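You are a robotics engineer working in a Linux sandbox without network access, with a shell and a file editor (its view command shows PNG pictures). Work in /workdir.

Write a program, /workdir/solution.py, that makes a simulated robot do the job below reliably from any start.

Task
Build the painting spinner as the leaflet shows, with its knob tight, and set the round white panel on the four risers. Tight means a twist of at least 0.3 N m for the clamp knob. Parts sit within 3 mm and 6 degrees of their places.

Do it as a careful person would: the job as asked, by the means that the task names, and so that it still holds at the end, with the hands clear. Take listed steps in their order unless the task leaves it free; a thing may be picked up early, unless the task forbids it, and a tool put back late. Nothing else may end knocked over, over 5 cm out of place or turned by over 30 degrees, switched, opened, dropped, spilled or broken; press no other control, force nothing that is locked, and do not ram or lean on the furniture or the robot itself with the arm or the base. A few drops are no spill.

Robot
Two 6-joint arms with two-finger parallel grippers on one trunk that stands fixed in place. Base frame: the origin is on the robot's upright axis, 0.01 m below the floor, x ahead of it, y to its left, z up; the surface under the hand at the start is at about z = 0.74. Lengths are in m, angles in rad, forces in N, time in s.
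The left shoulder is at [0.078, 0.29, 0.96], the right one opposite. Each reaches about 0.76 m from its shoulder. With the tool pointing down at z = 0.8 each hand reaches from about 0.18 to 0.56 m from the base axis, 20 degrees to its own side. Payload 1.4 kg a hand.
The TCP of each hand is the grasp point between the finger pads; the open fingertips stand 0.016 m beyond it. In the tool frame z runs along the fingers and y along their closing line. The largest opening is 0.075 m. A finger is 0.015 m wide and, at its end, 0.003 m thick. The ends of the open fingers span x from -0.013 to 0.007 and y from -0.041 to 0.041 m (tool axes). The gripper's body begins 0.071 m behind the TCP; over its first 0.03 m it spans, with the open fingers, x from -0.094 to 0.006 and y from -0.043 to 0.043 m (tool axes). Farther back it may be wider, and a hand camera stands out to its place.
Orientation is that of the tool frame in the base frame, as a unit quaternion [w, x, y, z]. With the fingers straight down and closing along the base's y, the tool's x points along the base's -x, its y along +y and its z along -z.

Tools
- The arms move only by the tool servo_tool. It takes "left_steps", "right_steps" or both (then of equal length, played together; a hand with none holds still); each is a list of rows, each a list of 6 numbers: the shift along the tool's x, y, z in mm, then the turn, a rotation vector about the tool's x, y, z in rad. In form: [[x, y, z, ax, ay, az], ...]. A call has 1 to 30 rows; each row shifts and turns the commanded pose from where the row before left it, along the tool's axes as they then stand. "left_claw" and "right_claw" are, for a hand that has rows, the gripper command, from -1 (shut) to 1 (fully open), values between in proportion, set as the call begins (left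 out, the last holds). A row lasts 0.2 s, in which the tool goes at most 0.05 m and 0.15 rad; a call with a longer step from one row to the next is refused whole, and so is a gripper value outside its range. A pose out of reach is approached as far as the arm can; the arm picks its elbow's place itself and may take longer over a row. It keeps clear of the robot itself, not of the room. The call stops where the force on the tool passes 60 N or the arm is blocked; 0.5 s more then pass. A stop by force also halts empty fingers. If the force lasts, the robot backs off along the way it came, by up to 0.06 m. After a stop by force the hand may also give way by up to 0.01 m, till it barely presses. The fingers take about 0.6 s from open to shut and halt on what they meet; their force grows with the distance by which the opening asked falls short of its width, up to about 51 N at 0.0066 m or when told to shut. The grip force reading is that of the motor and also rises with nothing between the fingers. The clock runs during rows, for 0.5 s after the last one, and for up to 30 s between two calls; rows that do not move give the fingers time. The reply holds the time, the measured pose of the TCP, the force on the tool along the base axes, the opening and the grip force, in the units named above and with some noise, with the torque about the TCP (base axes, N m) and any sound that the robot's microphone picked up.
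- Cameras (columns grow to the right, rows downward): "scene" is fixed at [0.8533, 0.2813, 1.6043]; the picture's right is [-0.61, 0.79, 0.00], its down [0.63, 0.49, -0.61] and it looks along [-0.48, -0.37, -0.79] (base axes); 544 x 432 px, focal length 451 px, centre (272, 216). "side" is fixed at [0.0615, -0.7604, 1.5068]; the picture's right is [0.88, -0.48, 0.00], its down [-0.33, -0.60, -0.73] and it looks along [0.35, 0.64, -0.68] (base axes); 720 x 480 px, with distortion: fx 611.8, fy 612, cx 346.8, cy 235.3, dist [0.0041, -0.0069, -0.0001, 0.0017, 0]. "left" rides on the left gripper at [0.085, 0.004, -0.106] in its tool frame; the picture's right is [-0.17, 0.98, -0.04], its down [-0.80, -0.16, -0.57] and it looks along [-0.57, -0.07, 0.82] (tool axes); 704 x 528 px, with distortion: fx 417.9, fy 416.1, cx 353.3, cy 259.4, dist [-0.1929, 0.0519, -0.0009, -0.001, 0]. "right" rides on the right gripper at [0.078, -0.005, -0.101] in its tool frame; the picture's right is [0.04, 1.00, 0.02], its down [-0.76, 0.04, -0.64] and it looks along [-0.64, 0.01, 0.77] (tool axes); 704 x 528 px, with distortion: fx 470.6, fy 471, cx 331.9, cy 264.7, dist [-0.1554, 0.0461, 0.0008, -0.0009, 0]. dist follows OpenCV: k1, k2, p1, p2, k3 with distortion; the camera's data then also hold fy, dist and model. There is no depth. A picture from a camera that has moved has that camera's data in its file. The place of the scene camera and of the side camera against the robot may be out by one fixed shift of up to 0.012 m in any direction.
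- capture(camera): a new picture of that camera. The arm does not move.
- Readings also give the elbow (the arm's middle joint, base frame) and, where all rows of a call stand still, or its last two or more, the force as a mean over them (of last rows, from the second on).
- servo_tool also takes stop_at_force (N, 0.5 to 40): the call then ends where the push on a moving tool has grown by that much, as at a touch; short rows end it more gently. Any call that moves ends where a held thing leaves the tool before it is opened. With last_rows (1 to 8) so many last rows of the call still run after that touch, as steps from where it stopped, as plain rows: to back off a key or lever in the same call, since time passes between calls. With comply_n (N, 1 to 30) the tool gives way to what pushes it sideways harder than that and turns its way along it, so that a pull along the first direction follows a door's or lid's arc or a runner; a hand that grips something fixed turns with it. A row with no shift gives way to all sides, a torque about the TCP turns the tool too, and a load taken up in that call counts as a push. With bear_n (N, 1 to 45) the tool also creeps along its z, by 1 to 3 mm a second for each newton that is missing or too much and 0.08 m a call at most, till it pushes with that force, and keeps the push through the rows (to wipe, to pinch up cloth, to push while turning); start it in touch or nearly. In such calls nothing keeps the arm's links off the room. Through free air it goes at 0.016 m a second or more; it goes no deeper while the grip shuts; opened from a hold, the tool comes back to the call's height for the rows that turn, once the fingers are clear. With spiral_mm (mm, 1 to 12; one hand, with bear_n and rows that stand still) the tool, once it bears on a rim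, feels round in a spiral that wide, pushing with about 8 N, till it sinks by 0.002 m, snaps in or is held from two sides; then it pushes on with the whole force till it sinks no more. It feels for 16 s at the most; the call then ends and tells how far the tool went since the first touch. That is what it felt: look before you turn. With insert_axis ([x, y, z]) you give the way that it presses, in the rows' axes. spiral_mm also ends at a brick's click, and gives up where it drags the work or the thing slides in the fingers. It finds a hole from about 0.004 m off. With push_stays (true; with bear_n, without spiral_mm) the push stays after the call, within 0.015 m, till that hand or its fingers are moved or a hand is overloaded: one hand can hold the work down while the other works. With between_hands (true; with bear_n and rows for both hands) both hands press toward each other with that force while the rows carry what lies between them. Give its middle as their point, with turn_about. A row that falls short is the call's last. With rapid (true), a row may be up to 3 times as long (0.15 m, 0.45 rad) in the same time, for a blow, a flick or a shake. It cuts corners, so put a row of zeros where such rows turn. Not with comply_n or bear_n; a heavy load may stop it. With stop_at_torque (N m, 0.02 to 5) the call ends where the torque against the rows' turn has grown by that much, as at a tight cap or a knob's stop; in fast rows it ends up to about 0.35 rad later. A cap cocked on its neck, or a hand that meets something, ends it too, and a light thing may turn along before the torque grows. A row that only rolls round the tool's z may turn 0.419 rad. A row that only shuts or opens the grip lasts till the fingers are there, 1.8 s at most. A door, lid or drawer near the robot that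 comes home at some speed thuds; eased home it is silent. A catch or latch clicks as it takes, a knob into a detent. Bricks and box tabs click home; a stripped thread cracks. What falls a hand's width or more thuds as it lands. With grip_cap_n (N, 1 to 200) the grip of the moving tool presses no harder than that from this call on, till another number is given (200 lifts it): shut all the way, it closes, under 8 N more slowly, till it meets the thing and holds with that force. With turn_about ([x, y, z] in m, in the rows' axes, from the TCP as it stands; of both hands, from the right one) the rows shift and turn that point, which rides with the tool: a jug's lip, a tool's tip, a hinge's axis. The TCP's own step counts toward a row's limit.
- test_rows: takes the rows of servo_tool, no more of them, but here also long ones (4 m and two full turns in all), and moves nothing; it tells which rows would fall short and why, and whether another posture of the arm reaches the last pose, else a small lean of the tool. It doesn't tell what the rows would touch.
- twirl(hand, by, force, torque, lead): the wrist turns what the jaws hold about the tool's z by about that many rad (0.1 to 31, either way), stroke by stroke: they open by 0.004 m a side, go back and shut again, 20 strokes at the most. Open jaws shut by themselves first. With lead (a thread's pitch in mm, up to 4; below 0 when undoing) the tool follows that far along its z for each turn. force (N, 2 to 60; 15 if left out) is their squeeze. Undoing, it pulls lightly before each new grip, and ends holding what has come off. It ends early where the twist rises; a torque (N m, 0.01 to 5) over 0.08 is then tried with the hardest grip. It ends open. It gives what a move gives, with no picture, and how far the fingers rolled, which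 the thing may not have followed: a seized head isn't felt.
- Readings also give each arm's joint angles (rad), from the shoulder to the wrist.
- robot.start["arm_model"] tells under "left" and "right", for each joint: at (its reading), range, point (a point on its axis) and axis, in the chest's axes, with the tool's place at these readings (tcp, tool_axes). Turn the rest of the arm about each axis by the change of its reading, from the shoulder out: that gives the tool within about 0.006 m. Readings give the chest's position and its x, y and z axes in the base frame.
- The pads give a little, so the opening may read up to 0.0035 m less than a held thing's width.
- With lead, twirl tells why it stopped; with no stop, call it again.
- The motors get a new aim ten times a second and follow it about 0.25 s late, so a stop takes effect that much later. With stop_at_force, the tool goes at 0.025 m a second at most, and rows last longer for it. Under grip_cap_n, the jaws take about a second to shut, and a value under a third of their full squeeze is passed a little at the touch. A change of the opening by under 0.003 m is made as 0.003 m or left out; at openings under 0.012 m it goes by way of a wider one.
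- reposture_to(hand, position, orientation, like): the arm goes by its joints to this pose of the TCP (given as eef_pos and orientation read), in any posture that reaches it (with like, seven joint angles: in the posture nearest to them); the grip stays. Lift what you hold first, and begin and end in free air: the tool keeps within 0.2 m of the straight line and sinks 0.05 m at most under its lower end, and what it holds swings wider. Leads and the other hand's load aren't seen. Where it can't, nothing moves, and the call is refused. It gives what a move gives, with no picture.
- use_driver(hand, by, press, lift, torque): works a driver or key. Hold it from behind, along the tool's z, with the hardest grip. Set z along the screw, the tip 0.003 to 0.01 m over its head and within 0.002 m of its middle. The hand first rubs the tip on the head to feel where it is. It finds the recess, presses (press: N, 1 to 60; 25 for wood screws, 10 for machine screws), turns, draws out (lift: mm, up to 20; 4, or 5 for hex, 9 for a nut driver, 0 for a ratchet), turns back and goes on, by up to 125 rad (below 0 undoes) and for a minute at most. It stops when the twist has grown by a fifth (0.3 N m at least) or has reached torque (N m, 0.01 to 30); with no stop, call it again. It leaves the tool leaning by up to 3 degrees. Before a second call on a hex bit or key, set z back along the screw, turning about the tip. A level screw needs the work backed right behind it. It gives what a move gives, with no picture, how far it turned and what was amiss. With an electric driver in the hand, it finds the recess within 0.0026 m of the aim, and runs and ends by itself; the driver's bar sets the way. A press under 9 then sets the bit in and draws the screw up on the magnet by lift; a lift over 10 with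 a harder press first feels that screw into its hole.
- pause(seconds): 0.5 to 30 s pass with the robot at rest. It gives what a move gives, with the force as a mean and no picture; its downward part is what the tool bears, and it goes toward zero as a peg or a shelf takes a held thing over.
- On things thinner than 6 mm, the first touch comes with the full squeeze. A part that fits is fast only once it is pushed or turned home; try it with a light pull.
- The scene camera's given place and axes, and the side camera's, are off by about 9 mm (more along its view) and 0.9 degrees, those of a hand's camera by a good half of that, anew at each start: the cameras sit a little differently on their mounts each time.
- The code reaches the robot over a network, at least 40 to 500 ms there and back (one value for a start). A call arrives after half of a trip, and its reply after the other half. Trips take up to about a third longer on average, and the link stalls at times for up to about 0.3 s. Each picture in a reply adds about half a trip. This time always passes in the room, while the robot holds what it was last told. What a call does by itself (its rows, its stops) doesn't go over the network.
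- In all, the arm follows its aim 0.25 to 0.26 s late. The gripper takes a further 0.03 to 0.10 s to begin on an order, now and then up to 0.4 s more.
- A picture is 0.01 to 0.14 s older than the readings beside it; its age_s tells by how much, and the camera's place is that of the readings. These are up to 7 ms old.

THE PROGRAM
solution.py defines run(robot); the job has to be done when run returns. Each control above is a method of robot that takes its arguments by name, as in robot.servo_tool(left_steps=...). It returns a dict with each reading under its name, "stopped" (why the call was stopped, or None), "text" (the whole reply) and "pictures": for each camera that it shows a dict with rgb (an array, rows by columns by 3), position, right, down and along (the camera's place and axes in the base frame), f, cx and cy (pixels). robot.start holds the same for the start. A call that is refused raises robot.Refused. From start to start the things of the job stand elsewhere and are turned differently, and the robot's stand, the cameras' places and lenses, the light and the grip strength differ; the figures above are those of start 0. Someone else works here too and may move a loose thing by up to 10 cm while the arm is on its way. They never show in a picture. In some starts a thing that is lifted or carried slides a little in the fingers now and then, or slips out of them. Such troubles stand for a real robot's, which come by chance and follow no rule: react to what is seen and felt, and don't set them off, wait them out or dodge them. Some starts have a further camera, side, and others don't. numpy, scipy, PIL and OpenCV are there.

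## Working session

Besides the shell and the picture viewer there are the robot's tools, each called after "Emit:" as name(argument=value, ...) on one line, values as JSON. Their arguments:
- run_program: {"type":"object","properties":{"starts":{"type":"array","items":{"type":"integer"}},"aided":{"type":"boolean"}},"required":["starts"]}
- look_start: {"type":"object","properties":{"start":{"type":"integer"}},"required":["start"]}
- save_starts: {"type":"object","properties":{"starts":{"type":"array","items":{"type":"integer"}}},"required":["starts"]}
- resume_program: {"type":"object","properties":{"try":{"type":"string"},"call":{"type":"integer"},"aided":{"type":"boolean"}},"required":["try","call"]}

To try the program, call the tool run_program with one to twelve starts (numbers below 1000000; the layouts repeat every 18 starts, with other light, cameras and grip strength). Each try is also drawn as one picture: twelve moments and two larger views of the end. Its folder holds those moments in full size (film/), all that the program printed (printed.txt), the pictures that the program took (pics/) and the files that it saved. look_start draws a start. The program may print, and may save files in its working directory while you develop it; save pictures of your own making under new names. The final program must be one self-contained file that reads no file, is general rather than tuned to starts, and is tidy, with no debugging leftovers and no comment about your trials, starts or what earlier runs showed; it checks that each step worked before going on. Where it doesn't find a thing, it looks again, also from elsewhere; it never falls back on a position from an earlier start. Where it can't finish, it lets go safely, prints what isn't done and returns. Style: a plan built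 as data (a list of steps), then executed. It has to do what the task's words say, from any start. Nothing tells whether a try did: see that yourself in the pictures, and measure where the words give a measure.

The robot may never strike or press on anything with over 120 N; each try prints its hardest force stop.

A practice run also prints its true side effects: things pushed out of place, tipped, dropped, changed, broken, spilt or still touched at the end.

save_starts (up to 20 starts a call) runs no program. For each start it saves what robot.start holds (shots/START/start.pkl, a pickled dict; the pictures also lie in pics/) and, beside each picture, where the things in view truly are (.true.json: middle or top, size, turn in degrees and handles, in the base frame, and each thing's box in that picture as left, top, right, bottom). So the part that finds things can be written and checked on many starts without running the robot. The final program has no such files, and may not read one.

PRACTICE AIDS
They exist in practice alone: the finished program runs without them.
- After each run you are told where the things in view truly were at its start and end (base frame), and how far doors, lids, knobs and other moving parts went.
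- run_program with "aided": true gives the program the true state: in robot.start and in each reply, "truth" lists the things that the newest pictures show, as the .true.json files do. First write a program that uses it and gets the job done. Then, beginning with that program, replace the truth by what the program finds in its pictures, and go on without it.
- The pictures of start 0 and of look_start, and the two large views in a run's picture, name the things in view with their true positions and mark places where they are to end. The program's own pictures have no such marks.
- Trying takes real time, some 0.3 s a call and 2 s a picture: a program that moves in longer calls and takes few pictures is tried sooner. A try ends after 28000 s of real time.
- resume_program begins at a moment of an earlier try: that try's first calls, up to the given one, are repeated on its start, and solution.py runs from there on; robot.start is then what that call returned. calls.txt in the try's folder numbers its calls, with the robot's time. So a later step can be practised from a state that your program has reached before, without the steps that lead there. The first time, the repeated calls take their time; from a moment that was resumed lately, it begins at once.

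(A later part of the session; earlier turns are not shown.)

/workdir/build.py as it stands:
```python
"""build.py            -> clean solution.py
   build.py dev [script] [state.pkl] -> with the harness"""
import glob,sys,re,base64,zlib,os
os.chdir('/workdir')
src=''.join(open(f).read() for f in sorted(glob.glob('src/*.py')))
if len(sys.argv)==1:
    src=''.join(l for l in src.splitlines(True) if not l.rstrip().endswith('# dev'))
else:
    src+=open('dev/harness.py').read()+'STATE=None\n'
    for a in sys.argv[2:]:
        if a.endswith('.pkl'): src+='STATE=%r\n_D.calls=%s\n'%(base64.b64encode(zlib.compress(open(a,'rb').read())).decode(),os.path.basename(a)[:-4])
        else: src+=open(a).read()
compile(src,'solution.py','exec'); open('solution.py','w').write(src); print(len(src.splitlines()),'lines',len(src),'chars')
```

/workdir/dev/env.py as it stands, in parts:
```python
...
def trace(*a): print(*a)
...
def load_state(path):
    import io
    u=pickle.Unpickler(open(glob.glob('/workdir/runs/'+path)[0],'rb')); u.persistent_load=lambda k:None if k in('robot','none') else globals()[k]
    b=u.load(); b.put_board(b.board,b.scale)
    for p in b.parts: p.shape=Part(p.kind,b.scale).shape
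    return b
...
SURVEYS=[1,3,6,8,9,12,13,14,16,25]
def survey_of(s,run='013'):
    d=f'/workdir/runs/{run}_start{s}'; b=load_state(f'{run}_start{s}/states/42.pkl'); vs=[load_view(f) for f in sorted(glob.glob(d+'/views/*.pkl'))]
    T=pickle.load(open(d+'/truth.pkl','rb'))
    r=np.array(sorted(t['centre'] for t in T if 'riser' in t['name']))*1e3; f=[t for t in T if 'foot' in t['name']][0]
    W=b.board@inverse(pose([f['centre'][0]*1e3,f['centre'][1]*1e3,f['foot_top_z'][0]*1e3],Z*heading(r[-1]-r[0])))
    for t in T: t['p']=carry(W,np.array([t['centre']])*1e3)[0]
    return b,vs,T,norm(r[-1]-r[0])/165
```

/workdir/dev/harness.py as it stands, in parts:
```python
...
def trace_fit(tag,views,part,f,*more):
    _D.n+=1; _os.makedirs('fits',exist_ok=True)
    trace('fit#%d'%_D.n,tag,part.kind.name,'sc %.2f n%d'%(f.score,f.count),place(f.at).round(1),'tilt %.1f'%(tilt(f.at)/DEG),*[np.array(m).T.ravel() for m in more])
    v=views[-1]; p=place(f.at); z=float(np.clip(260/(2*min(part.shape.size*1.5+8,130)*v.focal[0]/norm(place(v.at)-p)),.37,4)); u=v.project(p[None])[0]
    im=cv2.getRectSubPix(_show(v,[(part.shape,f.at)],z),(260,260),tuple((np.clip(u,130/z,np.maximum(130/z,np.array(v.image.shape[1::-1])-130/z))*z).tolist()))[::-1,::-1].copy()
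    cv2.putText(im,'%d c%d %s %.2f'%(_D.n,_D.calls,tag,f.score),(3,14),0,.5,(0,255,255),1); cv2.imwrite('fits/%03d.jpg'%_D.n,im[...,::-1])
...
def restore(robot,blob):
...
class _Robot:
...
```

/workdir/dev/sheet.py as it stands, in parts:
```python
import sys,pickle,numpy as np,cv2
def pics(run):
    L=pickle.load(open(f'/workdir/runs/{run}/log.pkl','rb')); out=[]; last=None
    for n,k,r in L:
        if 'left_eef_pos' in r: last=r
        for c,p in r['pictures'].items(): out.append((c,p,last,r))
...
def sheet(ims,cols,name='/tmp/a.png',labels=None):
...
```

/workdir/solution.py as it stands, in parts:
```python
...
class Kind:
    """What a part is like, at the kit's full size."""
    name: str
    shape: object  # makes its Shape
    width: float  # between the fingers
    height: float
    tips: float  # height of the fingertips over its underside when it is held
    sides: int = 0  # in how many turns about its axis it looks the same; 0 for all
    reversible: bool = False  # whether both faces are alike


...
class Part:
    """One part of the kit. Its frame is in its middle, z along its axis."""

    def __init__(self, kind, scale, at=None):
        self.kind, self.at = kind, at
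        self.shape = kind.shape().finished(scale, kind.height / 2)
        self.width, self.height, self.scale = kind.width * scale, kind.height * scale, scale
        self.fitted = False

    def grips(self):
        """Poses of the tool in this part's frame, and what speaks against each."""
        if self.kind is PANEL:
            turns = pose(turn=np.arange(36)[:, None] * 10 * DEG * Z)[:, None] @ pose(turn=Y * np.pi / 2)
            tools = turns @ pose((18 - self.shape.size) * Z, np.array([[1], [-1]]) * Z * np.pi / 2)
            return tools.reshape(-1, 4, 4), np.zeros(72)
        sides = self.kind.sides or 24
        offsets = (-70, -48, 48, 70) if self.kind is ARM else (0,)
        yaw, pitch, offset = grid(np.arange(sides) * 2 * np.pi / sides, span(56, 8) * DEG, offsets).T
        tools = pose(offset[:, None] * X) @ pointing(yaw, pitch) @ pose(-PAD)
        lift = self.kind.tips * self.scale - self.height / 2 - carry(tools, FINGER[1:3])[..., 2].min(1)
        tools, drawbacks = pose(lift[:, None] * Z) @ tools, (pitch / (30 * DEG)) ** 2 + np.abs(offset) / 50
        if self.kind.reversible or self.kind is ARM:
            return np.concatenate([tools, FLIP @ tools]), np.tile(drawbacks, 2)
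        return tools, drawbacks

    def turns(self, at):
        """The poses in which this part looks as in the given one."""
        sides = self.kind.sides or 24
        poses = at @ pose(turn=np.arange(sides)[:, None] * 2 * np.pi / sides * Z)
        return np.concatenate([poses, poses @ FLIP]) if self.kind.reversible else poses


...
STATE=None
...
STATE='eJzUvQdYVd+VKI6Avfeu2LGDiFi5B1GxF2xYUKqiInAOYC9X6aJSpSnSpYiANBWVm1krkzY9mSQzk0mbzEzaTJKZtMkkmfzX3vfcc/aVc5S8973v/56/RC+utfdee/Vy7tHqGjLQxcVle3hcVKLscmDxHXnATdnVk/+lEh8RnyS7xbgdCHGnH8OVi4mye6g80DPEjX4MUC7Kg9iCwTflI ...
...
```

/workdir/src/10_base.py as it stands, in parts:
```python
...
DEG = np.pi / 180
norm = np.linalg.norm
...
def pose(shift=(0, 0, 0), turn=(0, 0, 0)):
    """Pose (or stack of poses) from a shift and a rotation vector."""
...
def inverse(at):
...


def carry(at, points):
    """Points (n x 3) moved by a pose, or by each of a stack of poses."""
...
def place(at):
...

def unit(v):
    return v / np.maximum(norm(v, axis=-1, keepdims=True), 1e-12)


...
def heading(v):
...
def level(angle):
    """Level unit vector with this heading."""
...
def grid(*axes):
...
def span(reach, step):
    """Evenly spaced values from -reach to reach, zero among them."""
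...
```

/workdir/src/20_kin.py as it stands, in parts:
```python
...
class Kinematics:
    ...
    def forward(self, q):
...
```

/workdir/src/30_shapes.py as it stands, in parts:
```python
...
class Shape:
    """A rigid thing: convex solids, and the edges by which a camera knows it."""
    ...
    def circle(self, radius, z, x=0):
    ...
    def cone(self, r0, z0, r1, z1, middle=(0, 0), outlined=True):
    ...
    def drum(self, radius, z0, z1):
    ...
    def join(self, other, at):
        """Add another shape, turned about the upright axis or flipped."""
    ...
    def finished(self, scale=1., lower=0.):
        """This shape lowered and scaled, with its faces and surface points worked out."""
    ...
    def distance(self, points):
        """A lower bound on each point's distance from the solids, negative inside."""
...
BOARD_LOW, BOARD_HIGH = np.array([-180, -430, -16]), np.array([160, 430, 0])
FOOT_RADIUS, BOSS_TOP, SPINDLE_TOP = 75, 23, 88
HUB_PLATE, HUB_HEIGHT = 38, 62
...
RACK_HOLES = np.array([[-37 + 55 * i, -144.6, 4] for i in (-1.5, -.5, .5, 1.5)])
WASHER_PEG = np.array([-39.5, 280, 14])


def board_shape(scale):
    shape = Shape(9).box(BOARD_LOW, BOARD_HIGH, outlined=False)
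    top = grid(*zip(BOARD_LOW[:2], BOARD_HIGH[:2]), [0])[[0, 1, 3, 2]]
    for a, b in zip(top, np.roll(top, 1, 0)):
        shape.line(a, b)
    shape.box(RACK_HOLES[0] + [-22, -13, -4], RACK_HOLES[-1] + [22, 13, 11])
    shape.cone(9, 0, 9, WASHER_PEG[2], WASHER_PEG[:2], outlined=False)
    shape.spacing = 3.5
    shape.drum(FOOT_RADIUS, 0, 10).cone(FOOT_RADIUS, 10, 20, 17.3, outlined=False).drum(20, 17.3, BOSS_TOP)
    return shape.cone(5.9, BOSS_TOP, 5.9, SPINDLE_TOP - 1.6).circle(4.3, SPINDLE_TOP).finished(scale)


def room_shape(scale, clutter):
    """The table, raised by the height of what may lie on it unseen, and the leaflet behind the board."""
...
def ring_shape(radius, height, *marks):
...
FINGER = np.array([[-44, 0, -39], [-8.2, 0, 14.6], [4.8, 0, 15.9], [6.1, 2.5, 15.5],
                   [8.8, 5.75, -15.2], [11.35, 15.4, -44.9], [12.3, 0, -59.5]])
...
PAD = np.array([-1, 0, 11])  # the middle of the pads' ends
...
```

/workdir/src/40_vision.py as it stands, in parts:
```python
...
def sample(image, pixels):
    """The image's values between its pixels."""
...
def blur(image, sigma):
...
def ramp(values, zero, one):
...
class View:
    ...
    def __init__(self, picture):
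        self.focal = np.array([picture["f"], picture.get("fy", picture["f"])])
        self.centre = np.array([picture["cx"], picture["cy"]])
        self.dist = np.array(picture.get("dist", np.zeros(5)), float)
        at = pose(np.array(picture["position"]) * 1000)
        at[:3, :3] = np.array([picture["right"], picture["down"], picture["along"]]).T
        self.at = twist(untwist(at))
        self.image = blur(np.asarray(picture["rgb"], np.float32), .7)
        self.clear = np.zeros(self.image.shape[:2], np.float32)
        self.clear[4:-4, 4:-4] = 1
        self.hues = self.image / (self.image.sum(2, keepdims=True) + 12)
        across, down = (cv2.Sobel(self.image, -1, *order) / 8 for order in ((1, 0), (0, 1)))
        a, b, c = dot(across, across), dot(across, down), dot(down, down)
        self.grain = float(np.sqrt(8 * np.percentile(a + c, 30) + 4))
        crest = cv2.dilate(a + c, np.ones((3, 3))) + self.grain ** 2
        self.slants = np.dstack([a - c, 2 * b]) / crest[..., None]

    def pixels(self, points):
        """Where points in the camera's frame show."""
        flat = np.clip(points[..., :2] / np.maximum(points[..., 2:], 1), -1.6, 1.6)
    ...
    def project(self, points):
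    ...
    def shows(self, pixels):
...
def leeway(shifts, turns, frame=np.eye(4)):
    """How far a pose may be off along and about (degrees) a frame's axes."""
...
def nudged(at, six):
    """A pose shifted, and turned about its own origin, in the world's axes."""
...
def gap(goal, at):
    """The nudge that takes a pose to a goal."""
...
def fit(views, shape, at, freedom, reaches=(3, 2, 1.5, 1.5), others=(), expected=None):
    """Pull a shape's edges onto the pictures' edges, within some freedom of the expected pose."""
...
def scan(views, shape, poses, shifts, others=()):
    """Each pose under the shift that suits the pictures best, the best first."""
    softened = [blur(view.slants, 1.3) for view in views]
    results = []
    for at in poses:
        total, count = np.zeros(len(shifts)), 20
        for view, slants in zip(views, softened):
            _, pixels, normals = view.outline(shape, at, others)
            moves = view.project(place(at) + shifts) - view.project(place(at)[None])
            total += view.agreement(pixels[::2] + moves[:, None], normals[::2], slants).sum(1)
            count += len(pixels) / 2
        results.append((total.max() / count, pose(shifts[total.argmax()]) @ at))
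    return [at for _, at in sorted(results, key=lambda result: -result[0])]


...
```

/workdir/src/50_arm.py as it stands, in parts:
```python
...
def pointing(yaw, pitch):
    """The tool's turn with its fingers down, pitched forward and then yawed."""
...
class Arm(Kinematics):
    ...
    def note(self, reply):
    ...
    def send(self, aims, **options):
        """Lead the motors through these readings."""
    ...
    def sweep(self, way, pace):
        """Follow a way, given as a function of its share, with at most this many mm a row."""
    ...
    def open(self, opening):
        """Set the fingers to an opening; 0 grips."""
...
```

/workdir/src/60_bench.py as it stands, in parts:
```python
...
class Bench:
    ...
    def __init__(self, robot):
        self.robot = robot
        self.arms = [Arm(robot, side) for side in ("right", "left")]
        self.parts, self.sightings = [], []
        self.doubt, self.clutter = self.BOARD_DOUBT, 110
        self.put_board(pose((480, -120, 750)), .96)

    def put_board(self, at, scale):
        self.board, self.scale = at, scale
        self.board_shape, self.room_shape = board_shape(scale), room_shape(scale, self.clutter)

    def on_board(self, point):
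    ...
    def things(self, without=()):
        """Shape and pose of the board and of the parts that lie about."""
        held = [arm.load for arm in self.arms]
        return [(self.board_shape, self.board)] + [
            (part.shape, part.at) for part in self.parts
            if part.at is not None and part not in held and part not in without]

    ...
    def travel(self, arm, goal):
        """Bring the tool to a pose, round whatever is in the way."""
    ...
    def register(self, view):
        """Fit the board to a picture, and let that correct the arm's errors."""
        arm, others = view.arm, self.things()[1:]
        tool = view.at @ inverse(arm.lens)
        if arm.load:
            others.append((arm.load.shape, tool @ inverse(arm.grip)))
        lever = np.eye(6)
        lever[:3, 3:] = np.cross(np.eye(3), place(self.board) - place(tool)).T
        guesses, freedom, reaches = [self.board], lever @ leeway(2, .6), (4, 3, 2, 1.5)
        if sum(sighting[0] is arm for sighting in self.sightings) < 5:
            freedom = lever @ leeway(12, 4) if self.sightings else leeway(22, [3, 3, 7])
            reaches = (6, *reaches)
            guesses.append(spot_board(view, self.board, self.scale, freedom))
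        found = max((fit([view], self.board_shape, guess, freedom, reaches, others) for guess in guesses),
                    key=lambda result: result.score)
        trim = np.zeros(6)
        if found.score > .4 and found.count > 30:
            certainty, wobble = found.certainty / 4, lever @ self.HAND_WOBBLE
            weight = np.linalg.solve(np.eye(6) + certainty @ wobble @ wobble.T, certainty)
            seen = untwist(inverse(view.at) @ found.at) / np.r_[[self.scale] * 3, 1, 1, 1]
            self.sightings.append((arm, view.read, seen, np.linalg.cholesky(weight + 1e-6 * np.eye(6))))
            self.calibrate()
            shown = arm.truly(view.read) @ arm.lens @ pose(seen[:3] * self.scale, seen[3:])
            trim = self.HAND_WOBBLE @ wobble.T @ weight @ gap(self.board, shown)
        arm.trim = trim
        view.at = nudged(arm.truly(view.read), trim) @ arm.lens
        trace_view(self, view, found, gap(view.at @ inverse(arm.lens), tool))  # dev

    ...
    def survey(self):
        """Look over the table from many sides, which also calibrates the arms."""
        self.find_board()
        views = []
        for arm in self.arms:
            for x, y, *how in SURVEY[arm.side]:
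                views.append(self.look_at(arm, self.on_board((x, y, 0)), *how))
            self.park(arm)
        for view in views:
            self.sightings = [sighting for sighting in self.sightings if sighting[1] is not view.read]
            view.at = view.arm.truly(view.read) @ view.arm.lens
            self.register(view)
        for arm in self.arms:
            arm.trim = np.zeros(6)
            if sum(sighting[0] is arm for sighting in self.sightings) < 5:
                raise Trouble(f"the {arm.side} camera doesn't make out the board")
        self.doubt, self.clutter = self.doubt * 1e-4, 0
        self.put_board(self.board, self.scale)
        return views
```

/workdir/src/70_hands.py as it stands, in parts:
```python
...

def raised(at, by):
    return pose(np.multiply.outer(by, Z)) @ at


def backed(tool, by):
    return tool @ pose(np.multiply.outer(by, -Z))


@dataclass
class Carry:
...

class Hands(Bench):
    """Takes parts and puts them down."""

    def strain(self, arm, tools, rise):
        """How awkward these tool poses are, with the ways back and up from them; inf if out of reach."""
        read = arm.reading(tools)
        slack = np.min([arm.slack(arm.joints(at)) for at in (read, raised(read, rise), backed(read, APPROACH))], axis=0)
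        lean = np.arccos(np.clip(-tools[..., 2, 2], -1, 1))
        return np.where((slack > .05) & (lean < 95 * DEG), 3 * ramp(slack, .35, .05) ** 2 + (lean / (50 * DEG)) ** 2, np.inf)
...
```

View /tmp/a.png

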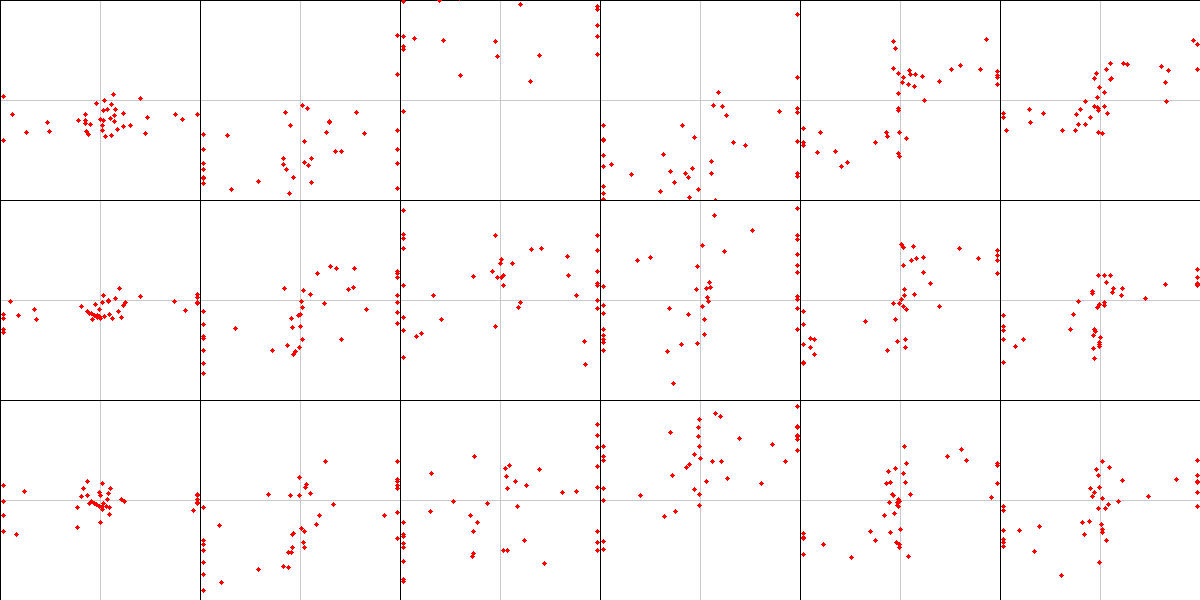

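```bash
cd /workdir && python - <<'E'
exec(open('dev/env.py').read())
L=np.array(pickle.load(open(glob.glob('runs/015*/lag.pkl')[0],'rb'))); b=load_state('013_start13/states/42.pkl')
np.set_printoptions(precision=1)
for k,a in((0,b.arms[0]),(1,b.arms[0]),(2,b.arms[1])):
    P=place(a.forward(L[k*40:k*40+40])@pose(PAD)); o=level(heading(P[0,0]-a.root)); R=np.array([o,np.cross(Z,o),Z]); P=P@R.T
    lag=P[:,1]-P[:,2]; lag-=lag.mean(0); cmd=P[:,1]-P[:,3]
    print('lag std',lag.std(0),'big',lag[0::4].std(0),'mid',lag[2::4].std(0),'small',lag[1::2].std(0))
    if k==1:
        for i in range(16): print(cmd[i],P[i,2]-P[i,0],lag[i])
print(b.arms[0].reply['right_orientation'],b.arms[0].reply['right_eef_pos'],b.arms[0].reply['right_joint angles'])
E
```

```text
lag std [0.9 1.2 1.1] big [1.  1.3 1.3] mid [0.6 1.1 1.1] small [1. 1. 1.]
lag std [1.1 0.8 2.3] big [0.8 0.8 2.3] mid [1.3 0.7 1.7] small [1.  0.9 2.1]
[ 11.1 -11.2  14.9] [ 12.5 -10.5  15.8] [-0.8  0.5 -1.3]
[ 1.4  3.6 -0.5] [1.4 2.7 0.9] [-0.8  1.4 -2.7]
[-10.5   2.3  -9.5] [-12.3   3.6 -15.1] [1.  0.1 2.9]
[ 0.7  3.6 -1. ] [ 0.   2.9 -0.2] [1.6 0.8 2. ]
[  2.1   9.3 -14.6] [  2.8  10.1 -11.4] [ 0.9  0.  -1.2]
[ 4.4 -0.7 -1.2] [ 4.7 -0.3 -0.2] [ 0.5 -0.4 -2.1]
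[-10.4  -9.5   4.2] [ -9.2 -10.7   2. ] [-0.7  0.8  0.1]
[-0.7 -0.6 -4.4] [-3.4 -0.3 -5.1] [2.  0.5 0.8]
[-0.6 14.6 -9.3] [ 1.3 16.1 -6.9] [ 0.1 -1.1 -1.6]
[-0.8  1.5 -0.4] [0.  1.3 0.2] [-0.7 -0.9 -2.2]
[  8.7 -13.3  25. ] [  9.5 -12.9  24.2] [-1.5 -1.2 -1.5]
[-0.6 -0.7  0.1] [-2.7 -0.  -4.4] [ 0.6 -2.   3. ]
[  1.8 -17.8  15.5] [  1.5 -19.1  14.4] [ 0.9 -0.6  4. ]
[-0.7  1.5  0.5] [-0.6  0.6  1.9] [0.7 0.3 2.6]
[ -2.7  15.1 -16.8] [ -2.6  15.6 -12.3] [ 0.7 -0.2 -1.8]
[-0.7 -2.2  1. ] [ 0.1 -1.6 -0.1] [-0.2 -0.8 -0.8]
lag std [0.8 0.9 1.3] big [1.  0.8 1.5] mid [0.7 1.1 1.2] small [0.7 0.9 1.2]
[0.083, 0.086, 0.993, -0.007] [0.3081, -0.3432, 0.9898] [-0.173, -0.065, 0.0, 1.833, 1.204, 1.571, 0.0]
```

```bash
cd /workdir && cat > dev/x6.py <<'E'
def run(robot):
    robot=_Robot(robot); b=restore(robot,STATE); rnd=np.random.default_rng(0); np.set_printoptions(precision=1)
    a=b.arms[0]; p=b.on_board((0,0,170)); T=pose(p)@pointing(heading(p-a.root),30*DEG); b.travel(a,T); A=a.aim; o=level(heading(p-a.root)); R=np.array([o,np.cross(Z,o),Z])
    lag=lambda:' '.join('%4.1f'%x for x in R@(place(a.read@pose(PAD))-place(a.aim@pose(PAD))))+' |'
    for i in range(9):
        g=nudged(A,rnd.normal(size=6)*np.r_[4,4,6,0,0,0]); s,st=a.aim,gap(g,a.aim); a.sweep(lambda h:nudged(s,h*st),8); L=[lag()]
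        for k in range(5):
            if i<3: a.send(np.array([a.aim]*2))
            elif i<6: a.send(np.array([a.aim]*8))
            else: a.note(robot.pause(seconds=1))
            L.append(lag())
        trace(i,*L)
    for step,n in((.5,6),(1,3),(3,1),(.25,12)):
        a.send(np.array([raised(A,12)]*3)); L=[]
        for k in range(8): a.send(raised(a.aim,-step*np.arange(1,n+1))); L.append(lag())
        trace(step,*L)
E
python build.py dev dev/x6.py runs/013_start13/states/42.pkl
```

```text
1214 lines 98999 chars
```

Emit:
resume_program(try="013_start13", call=42)

```text
start 13: the program ran to its end; ended at 226 s after 91 calls; force stops 0; side effects: none; picture: runs/016_start13/film.png
truly, at the start (base frame, m): spacer collar middle [0.428, 0.268, 0.753], turned -120.0 degrees; ball bearing middle [0.364, 0.192, 0.752], turned -24.0 degrees; drip shield middle [0.524, 0.241, 0.751], turned -128.0 degrees; spinner hub middle [0.483, 0.322, 0.775], turned 159.0 degrees; wide washer middle [0.477, 0.198, 0.761], turned -99.0 degrees; spinner arm middle [0.465, 0.082, 0.752], turned 174.0 degrees; spinner arm middle [0.505, 0.125, 0.752], turned 178.0 degrees; panel riser middle [0.389, -0.206, 0.774], turned -18.0 degrees; panel riser middle [0.442, -0.207, 0.774], turned 148.0 degrees; panel riser middle [0.494, -0.209, 0.774], turned -177.0 degrees; panel riser middle [0.547, -0.211, 0.774], turned -64.0 degrees; round painting panel middle [0.517, -0.347, 0.804], turned -6.0 degrees; clamp knob middle [0.332, 0.162, 0.747], turned -140.0 degrees; spinner foot middle [0.508, -0.071, 0.788], turned -92.0 degrees; spinner work board middle [0.499, -0.07, 0.764], turned -92.0 degrees
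truly, at the end (base frame, m): spacer collar middle [0.428, 0.268, 0.753], turned -120.0 degrees; ball bearing middle [0.364, 0.192, 0.752], turned -24.0 degrees; drip shield middle [0.524, 0.241, 0.751], turned -128.0 degrees; spinner hub middle [0.483, 0.322, 0.775], turned 159.0 degrees; wide washer middle [0.477, 0.198, 0.761], turned -99.0 degrees; spinner arm middle [0.465, 0.082, 0.752], turned 174.0 degrees; spinner arm middle [0.505, 0.125, 0.752], turned 178.0 degrees; panel riser middle [0.389, -0.206, 0.774], turned -18.0 degrees; panel riser middle [0.442, -0.207, 0.774], turned 148.0 degrees; panel riser middle [0.494, -0.209, 0.774], turned -177.0 degrees; panel riser middle [0.547, -0.211, 0.774], turned -64.0 degrees; round painting panel middle [0.517, -0.347, 0.804], turned -6.0 degrees; clamp knob middle [0.332, 0.162, 0.747], turned -140.0 degrees; spinner foot middle [0.508, -0.071, 0.788], turned -92.0 degrees; spinner work board middle [0.499, -0.07, 0.764], turned -92.0 degrees; spinner leaflet middle [0.8, -0.095, 0.853], turned -91.0 degrees
```

```bash
cd /workdir && cat runs/016*/trace.txt
```

```text
42 t0 restored [ 0.4 -0.1  0.2 -0.  -0.   0. ]
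42 t0 restored [ 0.   0.2 -0.1  0.   0.   0. ]
49 t82 0  3.1  0.2  1.1 |  3.1  0.2  1.2 |  3.1  0.2  1.2 |  3.1  0.2  1.2 |  3.1  0.2  1.2 |  3.1  0.2  1.2 |
55 t89 1  0.7  0.8  1.7 |  0.7  0.8  1.7 |  0.7  0.8  1.7 |  0.7  0.8  1.7 |  0.7  0.8  1.7 |  0.7  0.8  1.7 |
61 t96 2  0.5  0.8 -2.2 |  0.5  0.7 -2.2 |  0.5  0.7 -2.2 |  0.5  0.7 -2.2 |  0.5  0.7 -2.2 |  0.5  0.8 -2.2 |
67 t108 3  0.9  0.7  0.8 |  1.1  0.3  1.0 |  1.1  0.3  1.0 |  1.1  0.3  1.0 |  1.1  0.3  1.0 |  1.1  0.3  1.0 |
73 t121 4  0.9  1.2  2.1 |  0.9  1.1  2.1 |  0.9  1.1  2.1 |  0.9  1.1  2.1 |  0.9  1.1  2.1 |  0.9  1.1  2.1 |
79 t134 5  1.5  0.6 -0.2 |  1.5  0.6 -0.2 |  1.5  0.6 -0.2 |  1.5  0.6 -0.2 |  1.5  0.6 -0.2 |  1.5  0.6 -0.2 |
85 t144 6  2.5 -0.2  0.5 |  2.5 -0.3  0.5 |  2.5 -0.3  0.5 |  2.5 -0.3  0.5 |  2.5 -0.3  0.5 |  2.5 -0.3  0.5 |
91 t153 7  1.6  0.6  1.8 |  1.9  0.2  2.2 |  1.9  0.2  2.2 |  1.9  0.2  2.2 |  1.9  0.2  2.2 |  1.9  0.2  2.2 |
97 t163 8  2.5  0.6  2.6 |  2.5  0.6  2.7 |  2.5  0.6  2.7 |  2.5  0.6  2.7 |  2.5  0.6  2.7 |  2.5  0.6  2.7 |
106 t180 0.50  1.8  1.3  0.6 |  1.5  1.1  1.6 |  1.1  0.9  1.3 |  1.1  1.0  2.6 |  0.9  0.7  2.8 |  1.3  0.9  4.5 |  0.8  0.6  3.6 |  2.8  0.4  5.2 |
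115 t191 1  2.4  0.7  3.6 |  1.9  0.5  4.1 |  2.0  1.2  3.4 |  1.7  0.7  2.2 |  1.8  0.9  4.1 |  2.0  0.2  4.8 |  2.2  0.4  3.8 |  1.9  0.4  3.0 |
124 t200 3  2.9  1.3  1.8 |  2.3  1.1  2.2 |  2.5  1.2  3.3 |  1.6 -0.1  2.8 |  2.2  0.4  4.0 |  0.9  1.1  3.1 |  1.9  0.4  3.7 |  0.7  0.1  3.5 |
133 t226 0.25  1.9  1.0  4.3 |  1.2  0.7  3.8 |  1.7  0.7  2.8 |  2.4  0.9  5.0 |  2.3  0.3  5.1 |  1.2 -0.4  3.5 |  2.3  0.5  6.6 |  3.2  0.6  7.6 |
```

```bash
cd /workdir && cp -r src /tmp/src_old && python - <<'E'
s=open('src/30_shapes.py').read()
s=s.replace('''def board_shape(scale):''','''def board_shape():''')
s=s.replace('''    shape.cone(9, 0, 9, WASHER_PEG[2], WASHER_PEG[:2], outlined=False)
    shape.spacing = 3.5
    shape.drum(FOOT_RADIUS, 0, 10).cone(FOOT_RADIUS, 10, 20, 17.3, outlined=False).drum(20, 17.3, BOSS_TOP)
    return shape.cone(5.9, BOSS_TOP, 5.9, SPINDLE_TOP - 1.6).circle(4.3, SPINDLE_TOP).finished(scale)
''','''    return shape.cone(9, 0, 9, WASHER_PEG[2], WASHER_PEG[:2], outlined=False)


def foot_shape():
    shape = Shape(3.5).drum(FOOT_RADIUS, 0, 10).cone(FOOT_RADIUS, 10, 20, 17.3, outlined=False)
    return shape.drum(20, 17.3, BOSS_TOP).cone(5.9, BOSS_TOP, 5.9, SPINDLE_TOP - 1.6).circle(4.3, SPINDLE_TOP)
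''')
s=s.replace('''WASHER_PEG = np.array([-39.5, 280, 14])
''','''WASHER_PEG = np.array([-39.5, 280, 14])
PANEL_STAND = 55
''')
open('src/30_shapes.py','w').write(s)
E
cat > src/45_parts.py <<'E'


# ---------------------------------------------------------------- parts

FLIP = pose(turn=np.pi * X)


@dataclass(eq=False)
class Kind:
    """What a part is like, at the kit's full size."""
    name: str
    shape: object  # makes its Shape
    colour: object  # how like it a spot is, from its red, green and blue against the board, and its edges
    tips: tuple = ()  # heights of the fingertips over its underside when it is held
    sides: int = 24  # in how many turns about its axis it looks the same
    reversible: bool = False  # whether both faces are alike


FOOT = Kind("foot", foot_shape, lambda r, g, b, edges: b - r)
COLLAR = Kind("spacer collar", lambda: ring_shape(14, 16, 7), lambda r, g, b, edges: -r, (3.5,), reversible=True)
BEARING = Kind("ball bearing", lambda: ring_shape(19, 12, 7, 9.7, 15.8),
               lambda r, g, b, edges: r - g - np.abs(g - b) / 2 + edges, (2.5,), reversible=True)
SHIELD = Kind("drip shield", lambda: ring_shape(28, 10, 6.5), lambda r, g, b, edges: 2 * g - b - r, (2,), reversible=True)
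HUB = Kind("hub", hub_shape, lambda r, g, b, edges: 2 * edges - np.abs(r - b) / 2, (28,), sides=4)
ARM = Kind("spinner arm", arm_shape, lambda r, g, b, edges: g - b + edges, (2.5,), sides=2)
WASHER = Kind("washer", lambda: ring_shape(15, 3, 4.5), HUB.colour, (-2.5, -.5), reversible=True)
KNOB = Kind("clamp knob", knob_shape, lambda r, g, b, edges: g - np.maximum(r, b), (2.5,))
RISER = Kind("riser", riser_shape, lambda r, g, b, edges: r - g, (18,))
PANEL = Kind("panel", lambda: ring_shape(100, 12), lambda r, g, b, edges: b, reversible=True)


def rolls(axis, degrees):
    """Poses that turn about an axis."""
    return pose(turn=np.multiply.outer(np.array(degrees) * DEG, axis))


class Part:
    """One part of the kit. Its frame is in its middle, z along its axis."""

    def __init__(self, kind, scale):
        self.kind, self.scale = kind, scale
        shape = kind.shape()
        self.height = np.vstack(shape.solids)[:, 2].max() * scale
        self.shape = shape.finished(scale, self.height / scale / 2)
        self.at = None  # where it was seen last
        self.lost = True  # whether it has to be looked for
        self.fitted = False  # whether it sits in its place on the spinner

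    def width(self, grip):
        return np.ptp(carry(inverse(grip), self.shape.corners)[:, 1])

    def resting(self, at, height):
        """These poses, raised or lowered till the part stands at a height."""
        return raised(at, height - carry(at, self.shape.corners)[..., 2].min(-1))

    def grips(self):
        """Poses of the tool in this part's frame, and what speaks against each."""
        faces = (0, 90, 180, 270) if self.kind is ARM else (0,) if self.kind in (HUB, RISER) else (0, 180)
        offsets = (-70, -48, 48, 70) if self.kind is ARM else (0,)
        yaws = np.arange(self.kind.sides) * 360 / self.kind.sides
        face, yaw, pitch, offset, tips = grid(faces, yaws, span(88, 8), offsets, self.kind.tips).T
        tools = pose(offset[:, None] * X) @ pointing(yaw * DEG, pitch * DEG) @ pose(-PAD)
        tools = raised(tools, tips * self.scale - carry(tools, FINGER[1:3])[..., 2].min(1))
        drawbacks = (pitch / 30) ** 2 + np.abs(offset) / 50 + tips - tips[0]
        return inverse(self.resting(rolls(X, face), 0)) @ tools, drawbacks

    def turns(self, at):
        """The poses in which this part looks as in the given one."""
        poses = at @ rolls(Z, np.arange(self.kind.sides) * 360 / self.kind.sides)
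        return np.concatenate([poses, poses @ FLIP]) if self.kind.reversible else poses

    def attitudes(self, yaw):
        """The ways in which it may lie: flat, and leaning or on its side. A long part lies at about this yaw."""
        if self.kind is ARM:
            turned = rolls(Z, yaw + span(4, 1))[:, None]
            flat, other = turned @ rolls(X, (0, 90, 180, 270)), turned[::2, None] @ rolls(Y, (-5, 5))[:, None] @ rolls(X, (0, 180))
        elif self.kind is HUB:
            flat, other = rolls(Z, range(0, 90, 6)), rolls(Z, range(0, 360, 8))[:, None] @ rolls(X, (76, 90, 140))
        else:
            leans = (12,) if self.kind in (FOOT, PANEL) else (25, 45, 90) if self.kind.reversible else (45, 90, 135)
            flat = rolls(X, (0, 180) if self.kind is KNOB else (0,))
            other = rolls(Z, range(0, 360, 15))[:, None] @ rolls(X, leans)
        return flat.reshape(-1, 4, 4), other.reshape(-1, 4, 4)
E
python - <<'E'
import re
s=open('/workdir/src/10_base.py').read()
s=s.replace('''def unit(v):''','''def raised(at, by):
    return pose(np.multiply.outer(by, Z)) @ at


def backed(tool, by):
    return tool @ pose(np.multiply.outer(by, -Z))


def unit(v):''')
open('/workdir/src/10_base.py','w').write(s)
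s=open('/workdir/src/60_bench.py').read()
s=s.replace('''        self.parts, self.sightings = [], []
        self.doubt, self.clutter = self.BOARD_DOUBT, 110
''','''        self.parts, self.sightings = [], []
        self.doubt, self.clutter = self.BOARD_DOUBT, 110
        self.foot_shift = np.eye(4)  # of the foot on the board; None while that is unknown
''')
s=s.replace('''        self.board_shape, self.room_shape = board_shape(scale), room_shape(scale, self.clutter)
''','''        self.board_shape, self.room_shape = board_shape().finished(scale), room_shape(scale, self.clutter)
        self.landmarks = self.board_shape
        if self.foot_shift is not None:
            self.landmarks = board_shape().join(foot_shape(), self.foot_shift).finished(scale)
''')
s=s.replace("if part.at is not None and part not in held","if not part.lost and part not in held")
s=s.replace("fit([view], self.board_shape, guess","fit([view], self.landmarks, guess")
open('/workdir/src/60_bench.py','w').write(s)
E
cat > src/65_finder.py <<'E'


# ---------------------------------------------------------------- finding parts

class Finder(Bench):
    """Finds parts: likely spots by their colour, then their poses by their edges."""

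    CELL = 3  # of the map of the table
    MAP = np.arange(-290, 280, CELL), np.arange(-560, 680, CELL)

    def tints(self, view):
        """A picture's colours against the board's, and how much edge there is at each pixel."""
        pixels = view.project(carry(self.board, self.scale * grid(span(140, 20), span(400, 20), [0])))
        seen = view.shows(pixels)
        logs = np.log(view.image + 10)
        grey = np.median(sample(logs, pixels[seen]) if seen.sum() > 20 else logs.reshape(-1, 3), axis=0)
        edges = norm(cv2.morphologyEx(logs, cv2.MORPH_GRADIENT, np.ones((3, 3))), axis=2)
        return blur(np.dstack([logs - grey, ramp(edges, .1, .4)]), 1.5)

    def table_map(self, views, height):
        """The pictures' tints on a level plane, and how well each cell is seen."""
        cells = carry(self.board, grid(*self.MAP, [height]))
        total, weights = 0, 1e-6
        for view in views:
            if view.tints is None:
                view.tints = self.tints(view)
            pixels = view.project(cells)
            weight = view.shows(pixels) * (300 / norm(cells - place(view.at), axis=1).clip(250)) ** 3
            total, weights = total + weight[:, None] * sample(view.tints, pixels), weights + weight
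        size = len(self.MAP[0]), len(self.MAP[1])
        return (total.T / weights).reshape(4, *size), weights.reshape(size).clip(0, .3) / .3

    def likely_spots(self, part, views, count):
        """Place, yaw in degrees and merit of the patches that have most of a part's colour and size."""
        taken = self.things([part])[1:]
        reach = part.shape.corners.max(0)
        offsets = span(reach[0] + 15, self.CELL)
        window = grid(offsets, offsets, [0])
        spots = []
        for floor in (PANEL_STAND, 0) if part.kind is PANEL else (0, BOARD_LOW[2]):
            top = {HUB: HUB_PLATE, FOOT: 10, RISER: 20}.get(part.kind, part.height) + floor * self.scale
            tints, seen = self.table_map(views, top - 2)
            colour = part.kind.colour(*tints)
            cells = carry(self.board, grid(*self.MAP, [top - 2]))
            for shape, at in taken:
                near = np.flatnonzero(norm(cells - place(at), axis=1) < shape.size + 12)
                seen.flat[near[shape.distance(carry(inverse(at), cells[near])) < 12]] = 0
            for yaw in range(0, 180, 4) if part.kind is ARM else (0,):
                local = np.abs(carry(rolls(Z, -yaw), window))
                beyond = (local - reach)[:, :2].max(1) if part.kind is ARM else norm(local, axis=1) - reach[0]
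                means = []
                for kernel in (beyond < 0, (beyond > 3) & (beyond < 15)):
                    kernel = (kernel / kernel.sum()).reshape(len(offsets), -1)
                    share = cv2.filter2D(seen, -1, kernel)
                    means.append((cv2.filter2D(colour * seen, -1, kernel) / (share + 1e-3), share))
                (inner, share), (outer, _) = means
                merit = (inner - outer) * share ** 2
                peaks = np.flatnonzero((merit == cv2.dilate(merit, np.ones((15, 15)))) & (merit > .02))
                spots += [(cells[i] + (floor * self.scale + part.height / 2 - top + 2) * Z,
                           yaw + heading(self.board[:3, 0]) / DEG, merit.flat[i]) for i in peaks]
        chosen = []
        for spot in sorted(spots, key=lambda spot: -spot[2]):
            if len(chosen) < count and all(norm((spot[0] - other[0])[:2]) > 22 for other in chosen):
                chosen.append(spot)
        return chosen

    def views_of(self, part, point, views, count=5):
        """The pictures that show most of what lies at a point."""
        ring = point + level(np.arange(12) * np.pi / 6) * part.shape.size * np.tile([.4, .9], 6)[:, None]
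        worth = np.array([view.shows(view.project(ring)).mean() ** 2 / norm(place(view.at) - point) for view in views])
        return [views[i] for i in np.argsort(-worth)[:count] if worth[i] > .3 * worth.max()]

    def locate(self, part, views, point, yaw):
        """The part's best pose near a point: flat on the board or the table, or else leaning."""
        views, others = self.views_of(part, point, views), self.things([part])
        flat, leaning = part.attitudes(yaw)
        shifts = grid(span(22, 2), span(22, 2), [0])
        fits = []
        for floor in (PANEL_STAND, 0) if part.kind is PANEL else (0, BOARD_LOW[2]):
            height = self.on_board((0, 0, floor))[2]
            for poses, freedom, favour in ((flat, leeway([5, 5, .15], [.1, .1, 5]), 1.15), (leaning, leeway([5, 5, .5], 5), 1)):
                guesses = scan(views, part.shape, part.resting(pose(point) @ poses, height), shifts, others[:1])
                for guess in guesses[:3]:
                    found = fit(views, part.shape, guess, freedom, (4, 3, 2, 1.5), others)
                    if self.board_shape.distance(carry(inverse(self.board) @ found.at, part.shape.skin)).min() > -4:
                        fits.append(((found.score * favour - .2) * np.sqrt(found.count), found))
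        return max(fits, key=lambda pair: pair[0], default=(0, None))[1]

    def spot(self, part, views):
        """Look for a part in some pictures; tells whether it was found."""
        best, most = None, 0
        for point, yaw, merit in self.likely_spots(part, views, 4):
            if merit / 2 + .6 > most:
                found = self.locate(part, views, point, yaw)
                trace("  spot", part.kind.name, point.round(), merit, found and (round(found.score, 2), found.count))  # dev
                if found and found.score > .3 and found.count > 30 and found.score + merit / 2 > most:
                    best, most = found, found.score + merit / 2
        if best:
            part.at, part.lost = best.at, False
            trace_fit("found", self.views_of(part, place(best.at), views)[:1], part, best)  # dev
        return best is not None
E
python - <<'E'
s=open('/workdir/src/40_vision.py').read()
s=s.replace('''        self.slants = np.dstack([a - c, 2 * b]) / crest[..., None]
''','''        self.slants = np.dstack([a - c, 2 * b]) / crest[..., None]
        self.soft_slants = blur(self.slants, 1.3)
        self.arm = self.read = self.tints = None
''')
s=s.replace('''    softened = [blur(view.slants, 1.3) for view in views]
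''','').replace("for view, slants in zip(views, softened):","for view in views:").replace("normals[::2], slants).sum(1)","normals[::2], view.soft_slants).sum(1)")
open('/workdir/src/40_vision.py','w').write(s)
s=open('/workdir/src/70_hands.py').read()
s=s.replace('class Hands(Bench)','class Hands(Finder)')
open('/workdir/src/70_hands.py','w').write(s)
s=open('/workdir/dev/env.py').read()
s=s.replace("b=u.load(); b.put_board","b=u.load(); b.__dict__.setdefault('foot_shift',np.eye(4)); b.put_board")
open('/workdir/dev/env.py','w').write(s)
E
cat > dev/t6.py <<'E'
exec(open('/workdir/dev/env.py').read())
for s in SURVEYS:
    b,vs,T,sc=survey_of(s); o='%2d'%s
    f=Part(FOOT,b.scale); f.at=raised(b.board,f.height/2); f.lost=False; b.parts=[f]
    for k in(RISER,RISER,RISER,RISER,WASHER,PANEL,ARM,ARM,KNOB,SHIELD,BEARING,COLLAR,HUB):
        p=Part(k,b.scale); ts=[t for t in T if t['name'].endswith(k.name) and not t.get('used')]; t=ts[0]
        if k not in(RISER,WASHER):
            sp=b.likely_spots(p,vs,6); d=np.array([[norm((x[0]-t['p'])[:2]) for t in ts] for x in sp]); hit=np.flatnonzero(d.min(1)<25)
            if len(hit): i=hit[0]; t=ts[d[i].argmin()]; o+=' %s#%d %.0fmm %.2f/%.2f'%(k.name[-4:],i,d[i].min(),sp[i][2],max([x[2] for j,x in enumerate(sp) if d[j].min()>25]+[0]))
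            else: o+=' %s MISS'%k.name
        t['used']=1; p.at=pose(t['p'],Z*t['yaw']*DEG); p.lost=False; b.parts.append(p)
    print(o)
E
time python dev/t6.py
```

```text
 1 anel#0 2mm 0.55/0.32  arm#0 3mm 0.54/0.48  arm#0 3mm 0.50/0.39 knob#0 2mm 0.43/0.10 ield#0 4mm 0.33/0.15 ring#0 1mm 0.92/0.45 llar#0 3mm 0.90/0.76 hub MISS
 3 anel#0 2mm 0.67/0.37  arm#0 2mm 0.52/0.50  arm#3 3mm 0.44/0.52 knob#0 4mm 0.46/0.12 ield#0 13mm 0.40/0.21 ring#0 2mm 0.96/0.42 llar#2 12mm 0.62/0.76 hub#4 20mm 0.43/0.59
 6 anel#0 1mm 0.62/0.41  arm#0 6mm 0.60/0.52  arm#0 12mm 0.54/0.52 knob#0 1mm 0.60/0.12 ield#0 3mm 0.42/0.23 ring#0 11mm 0.53/0.43 llar#0 7mm 0.78/0.74 hub#3 20mm 0.44/0.69
 8 anel#0 3mm 0.47/0.26  arm#3 2mm 0.44/0.61  arm#4 13mm 0.42/0.61 knob#0 3mm 0.46/0.11 ield#0 2mm 0.90/0.14 ring#0 4mm 1.05/0.40 llar#1 1mm 0.82/1.01 hub#3 11mm 0.56/0.78
 9 anel#0 4mm 0.55/0.41  arm#1 3mm 0.54/0.55  arm#2 1mm 0.51/0.55 knob#0 3mm 0.38/0.11 ield#0 3mm 0.63/0.08 ring#0 2mm 0.97/0.41 llar#1 3mm 0.53/0.81 hub MISS
12 anel#0 1mm 0.60/0.25  arm#0 6mm 0.50/0.48  arm#2 21mm 0.44/0.49 knob#0 3mm 0.34/0.10 ield#0 2mm 0.85/0.14 ring#0 2mm 0.85/0.55 llar#0 4mm 0.90/0.64 hub MISS
13 anel#0 4mm 0.57/0.32  arm#1 4mm 0.42/0.46  arm#1 23mm 0.42/0.48 knob#0 2mm 0.55/0.10 ield#0 1mm 0.67/0.26 ring#0 1mm 0.98/0.50 llar#0 2mm 0.89/0.82 hub#5 22mm 0.35/0.76
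14 anel#0 4mm 0.60/0.36  arm#0 6mm 0.49/0.42  arm#0 17mm 0.45/0.39 knob#0 2mm 0.58/0.14 ield#0 1mm 0.45/0.11 ring#0 1mm 1.04/0.39 llar#0 3mm 0.87/0.75 hub#5 23mm 0.44/0.65
16 anel#0 3mm 0.40/0.25  arm#3 17mm 0.45/0.59 spinner arm MISS knob#0 3mm 0.33/0.11 ield#0 2mm 0.68/0.15 ring#0 1mm 0.82/0.50 llar#1 4mm 0.92/1.03 hub MISS
25 anel#0 4mm 0.44/0.36  arm#5 7mm 0.39/0.52 spinner arm MISS knob#0 2mm 0.44/0.11 ield#0 1mm 0.65/0.08 ring#0 1mm 0.91/0.37 llar#0 2mm 0.71/0.68 hub#5 24mm 0.53/0.75
real	1m18.524s
user	1m58.238s
sys	0m0.662s
```

```bash
cd /workdir && cat > dev/t7.py <<'E'
exec(open('/workdir/dev/env.py').read())
ims=[]
for s in map(int,sys.argv[1:]):
    b,vs,T,sc=survey_of(s)
    t,seen=b.table_map(vs,8); ims.append((np.exp(t[:3]).transpose(1,2,0)*120*seen[...,None]).clip(0,255).astype(np.uint8)[::-1,::-1])
    for h in(8,36):
        t,seen=b.table_map(vs,h); ims.append(np.dstack([t[3]*255*seen]*3).astype(np.uint8)[::-1,::-1])
sheet(ims,3)
E
python dev/t7.py 3 9 16 25
```

```text
(no output)
```

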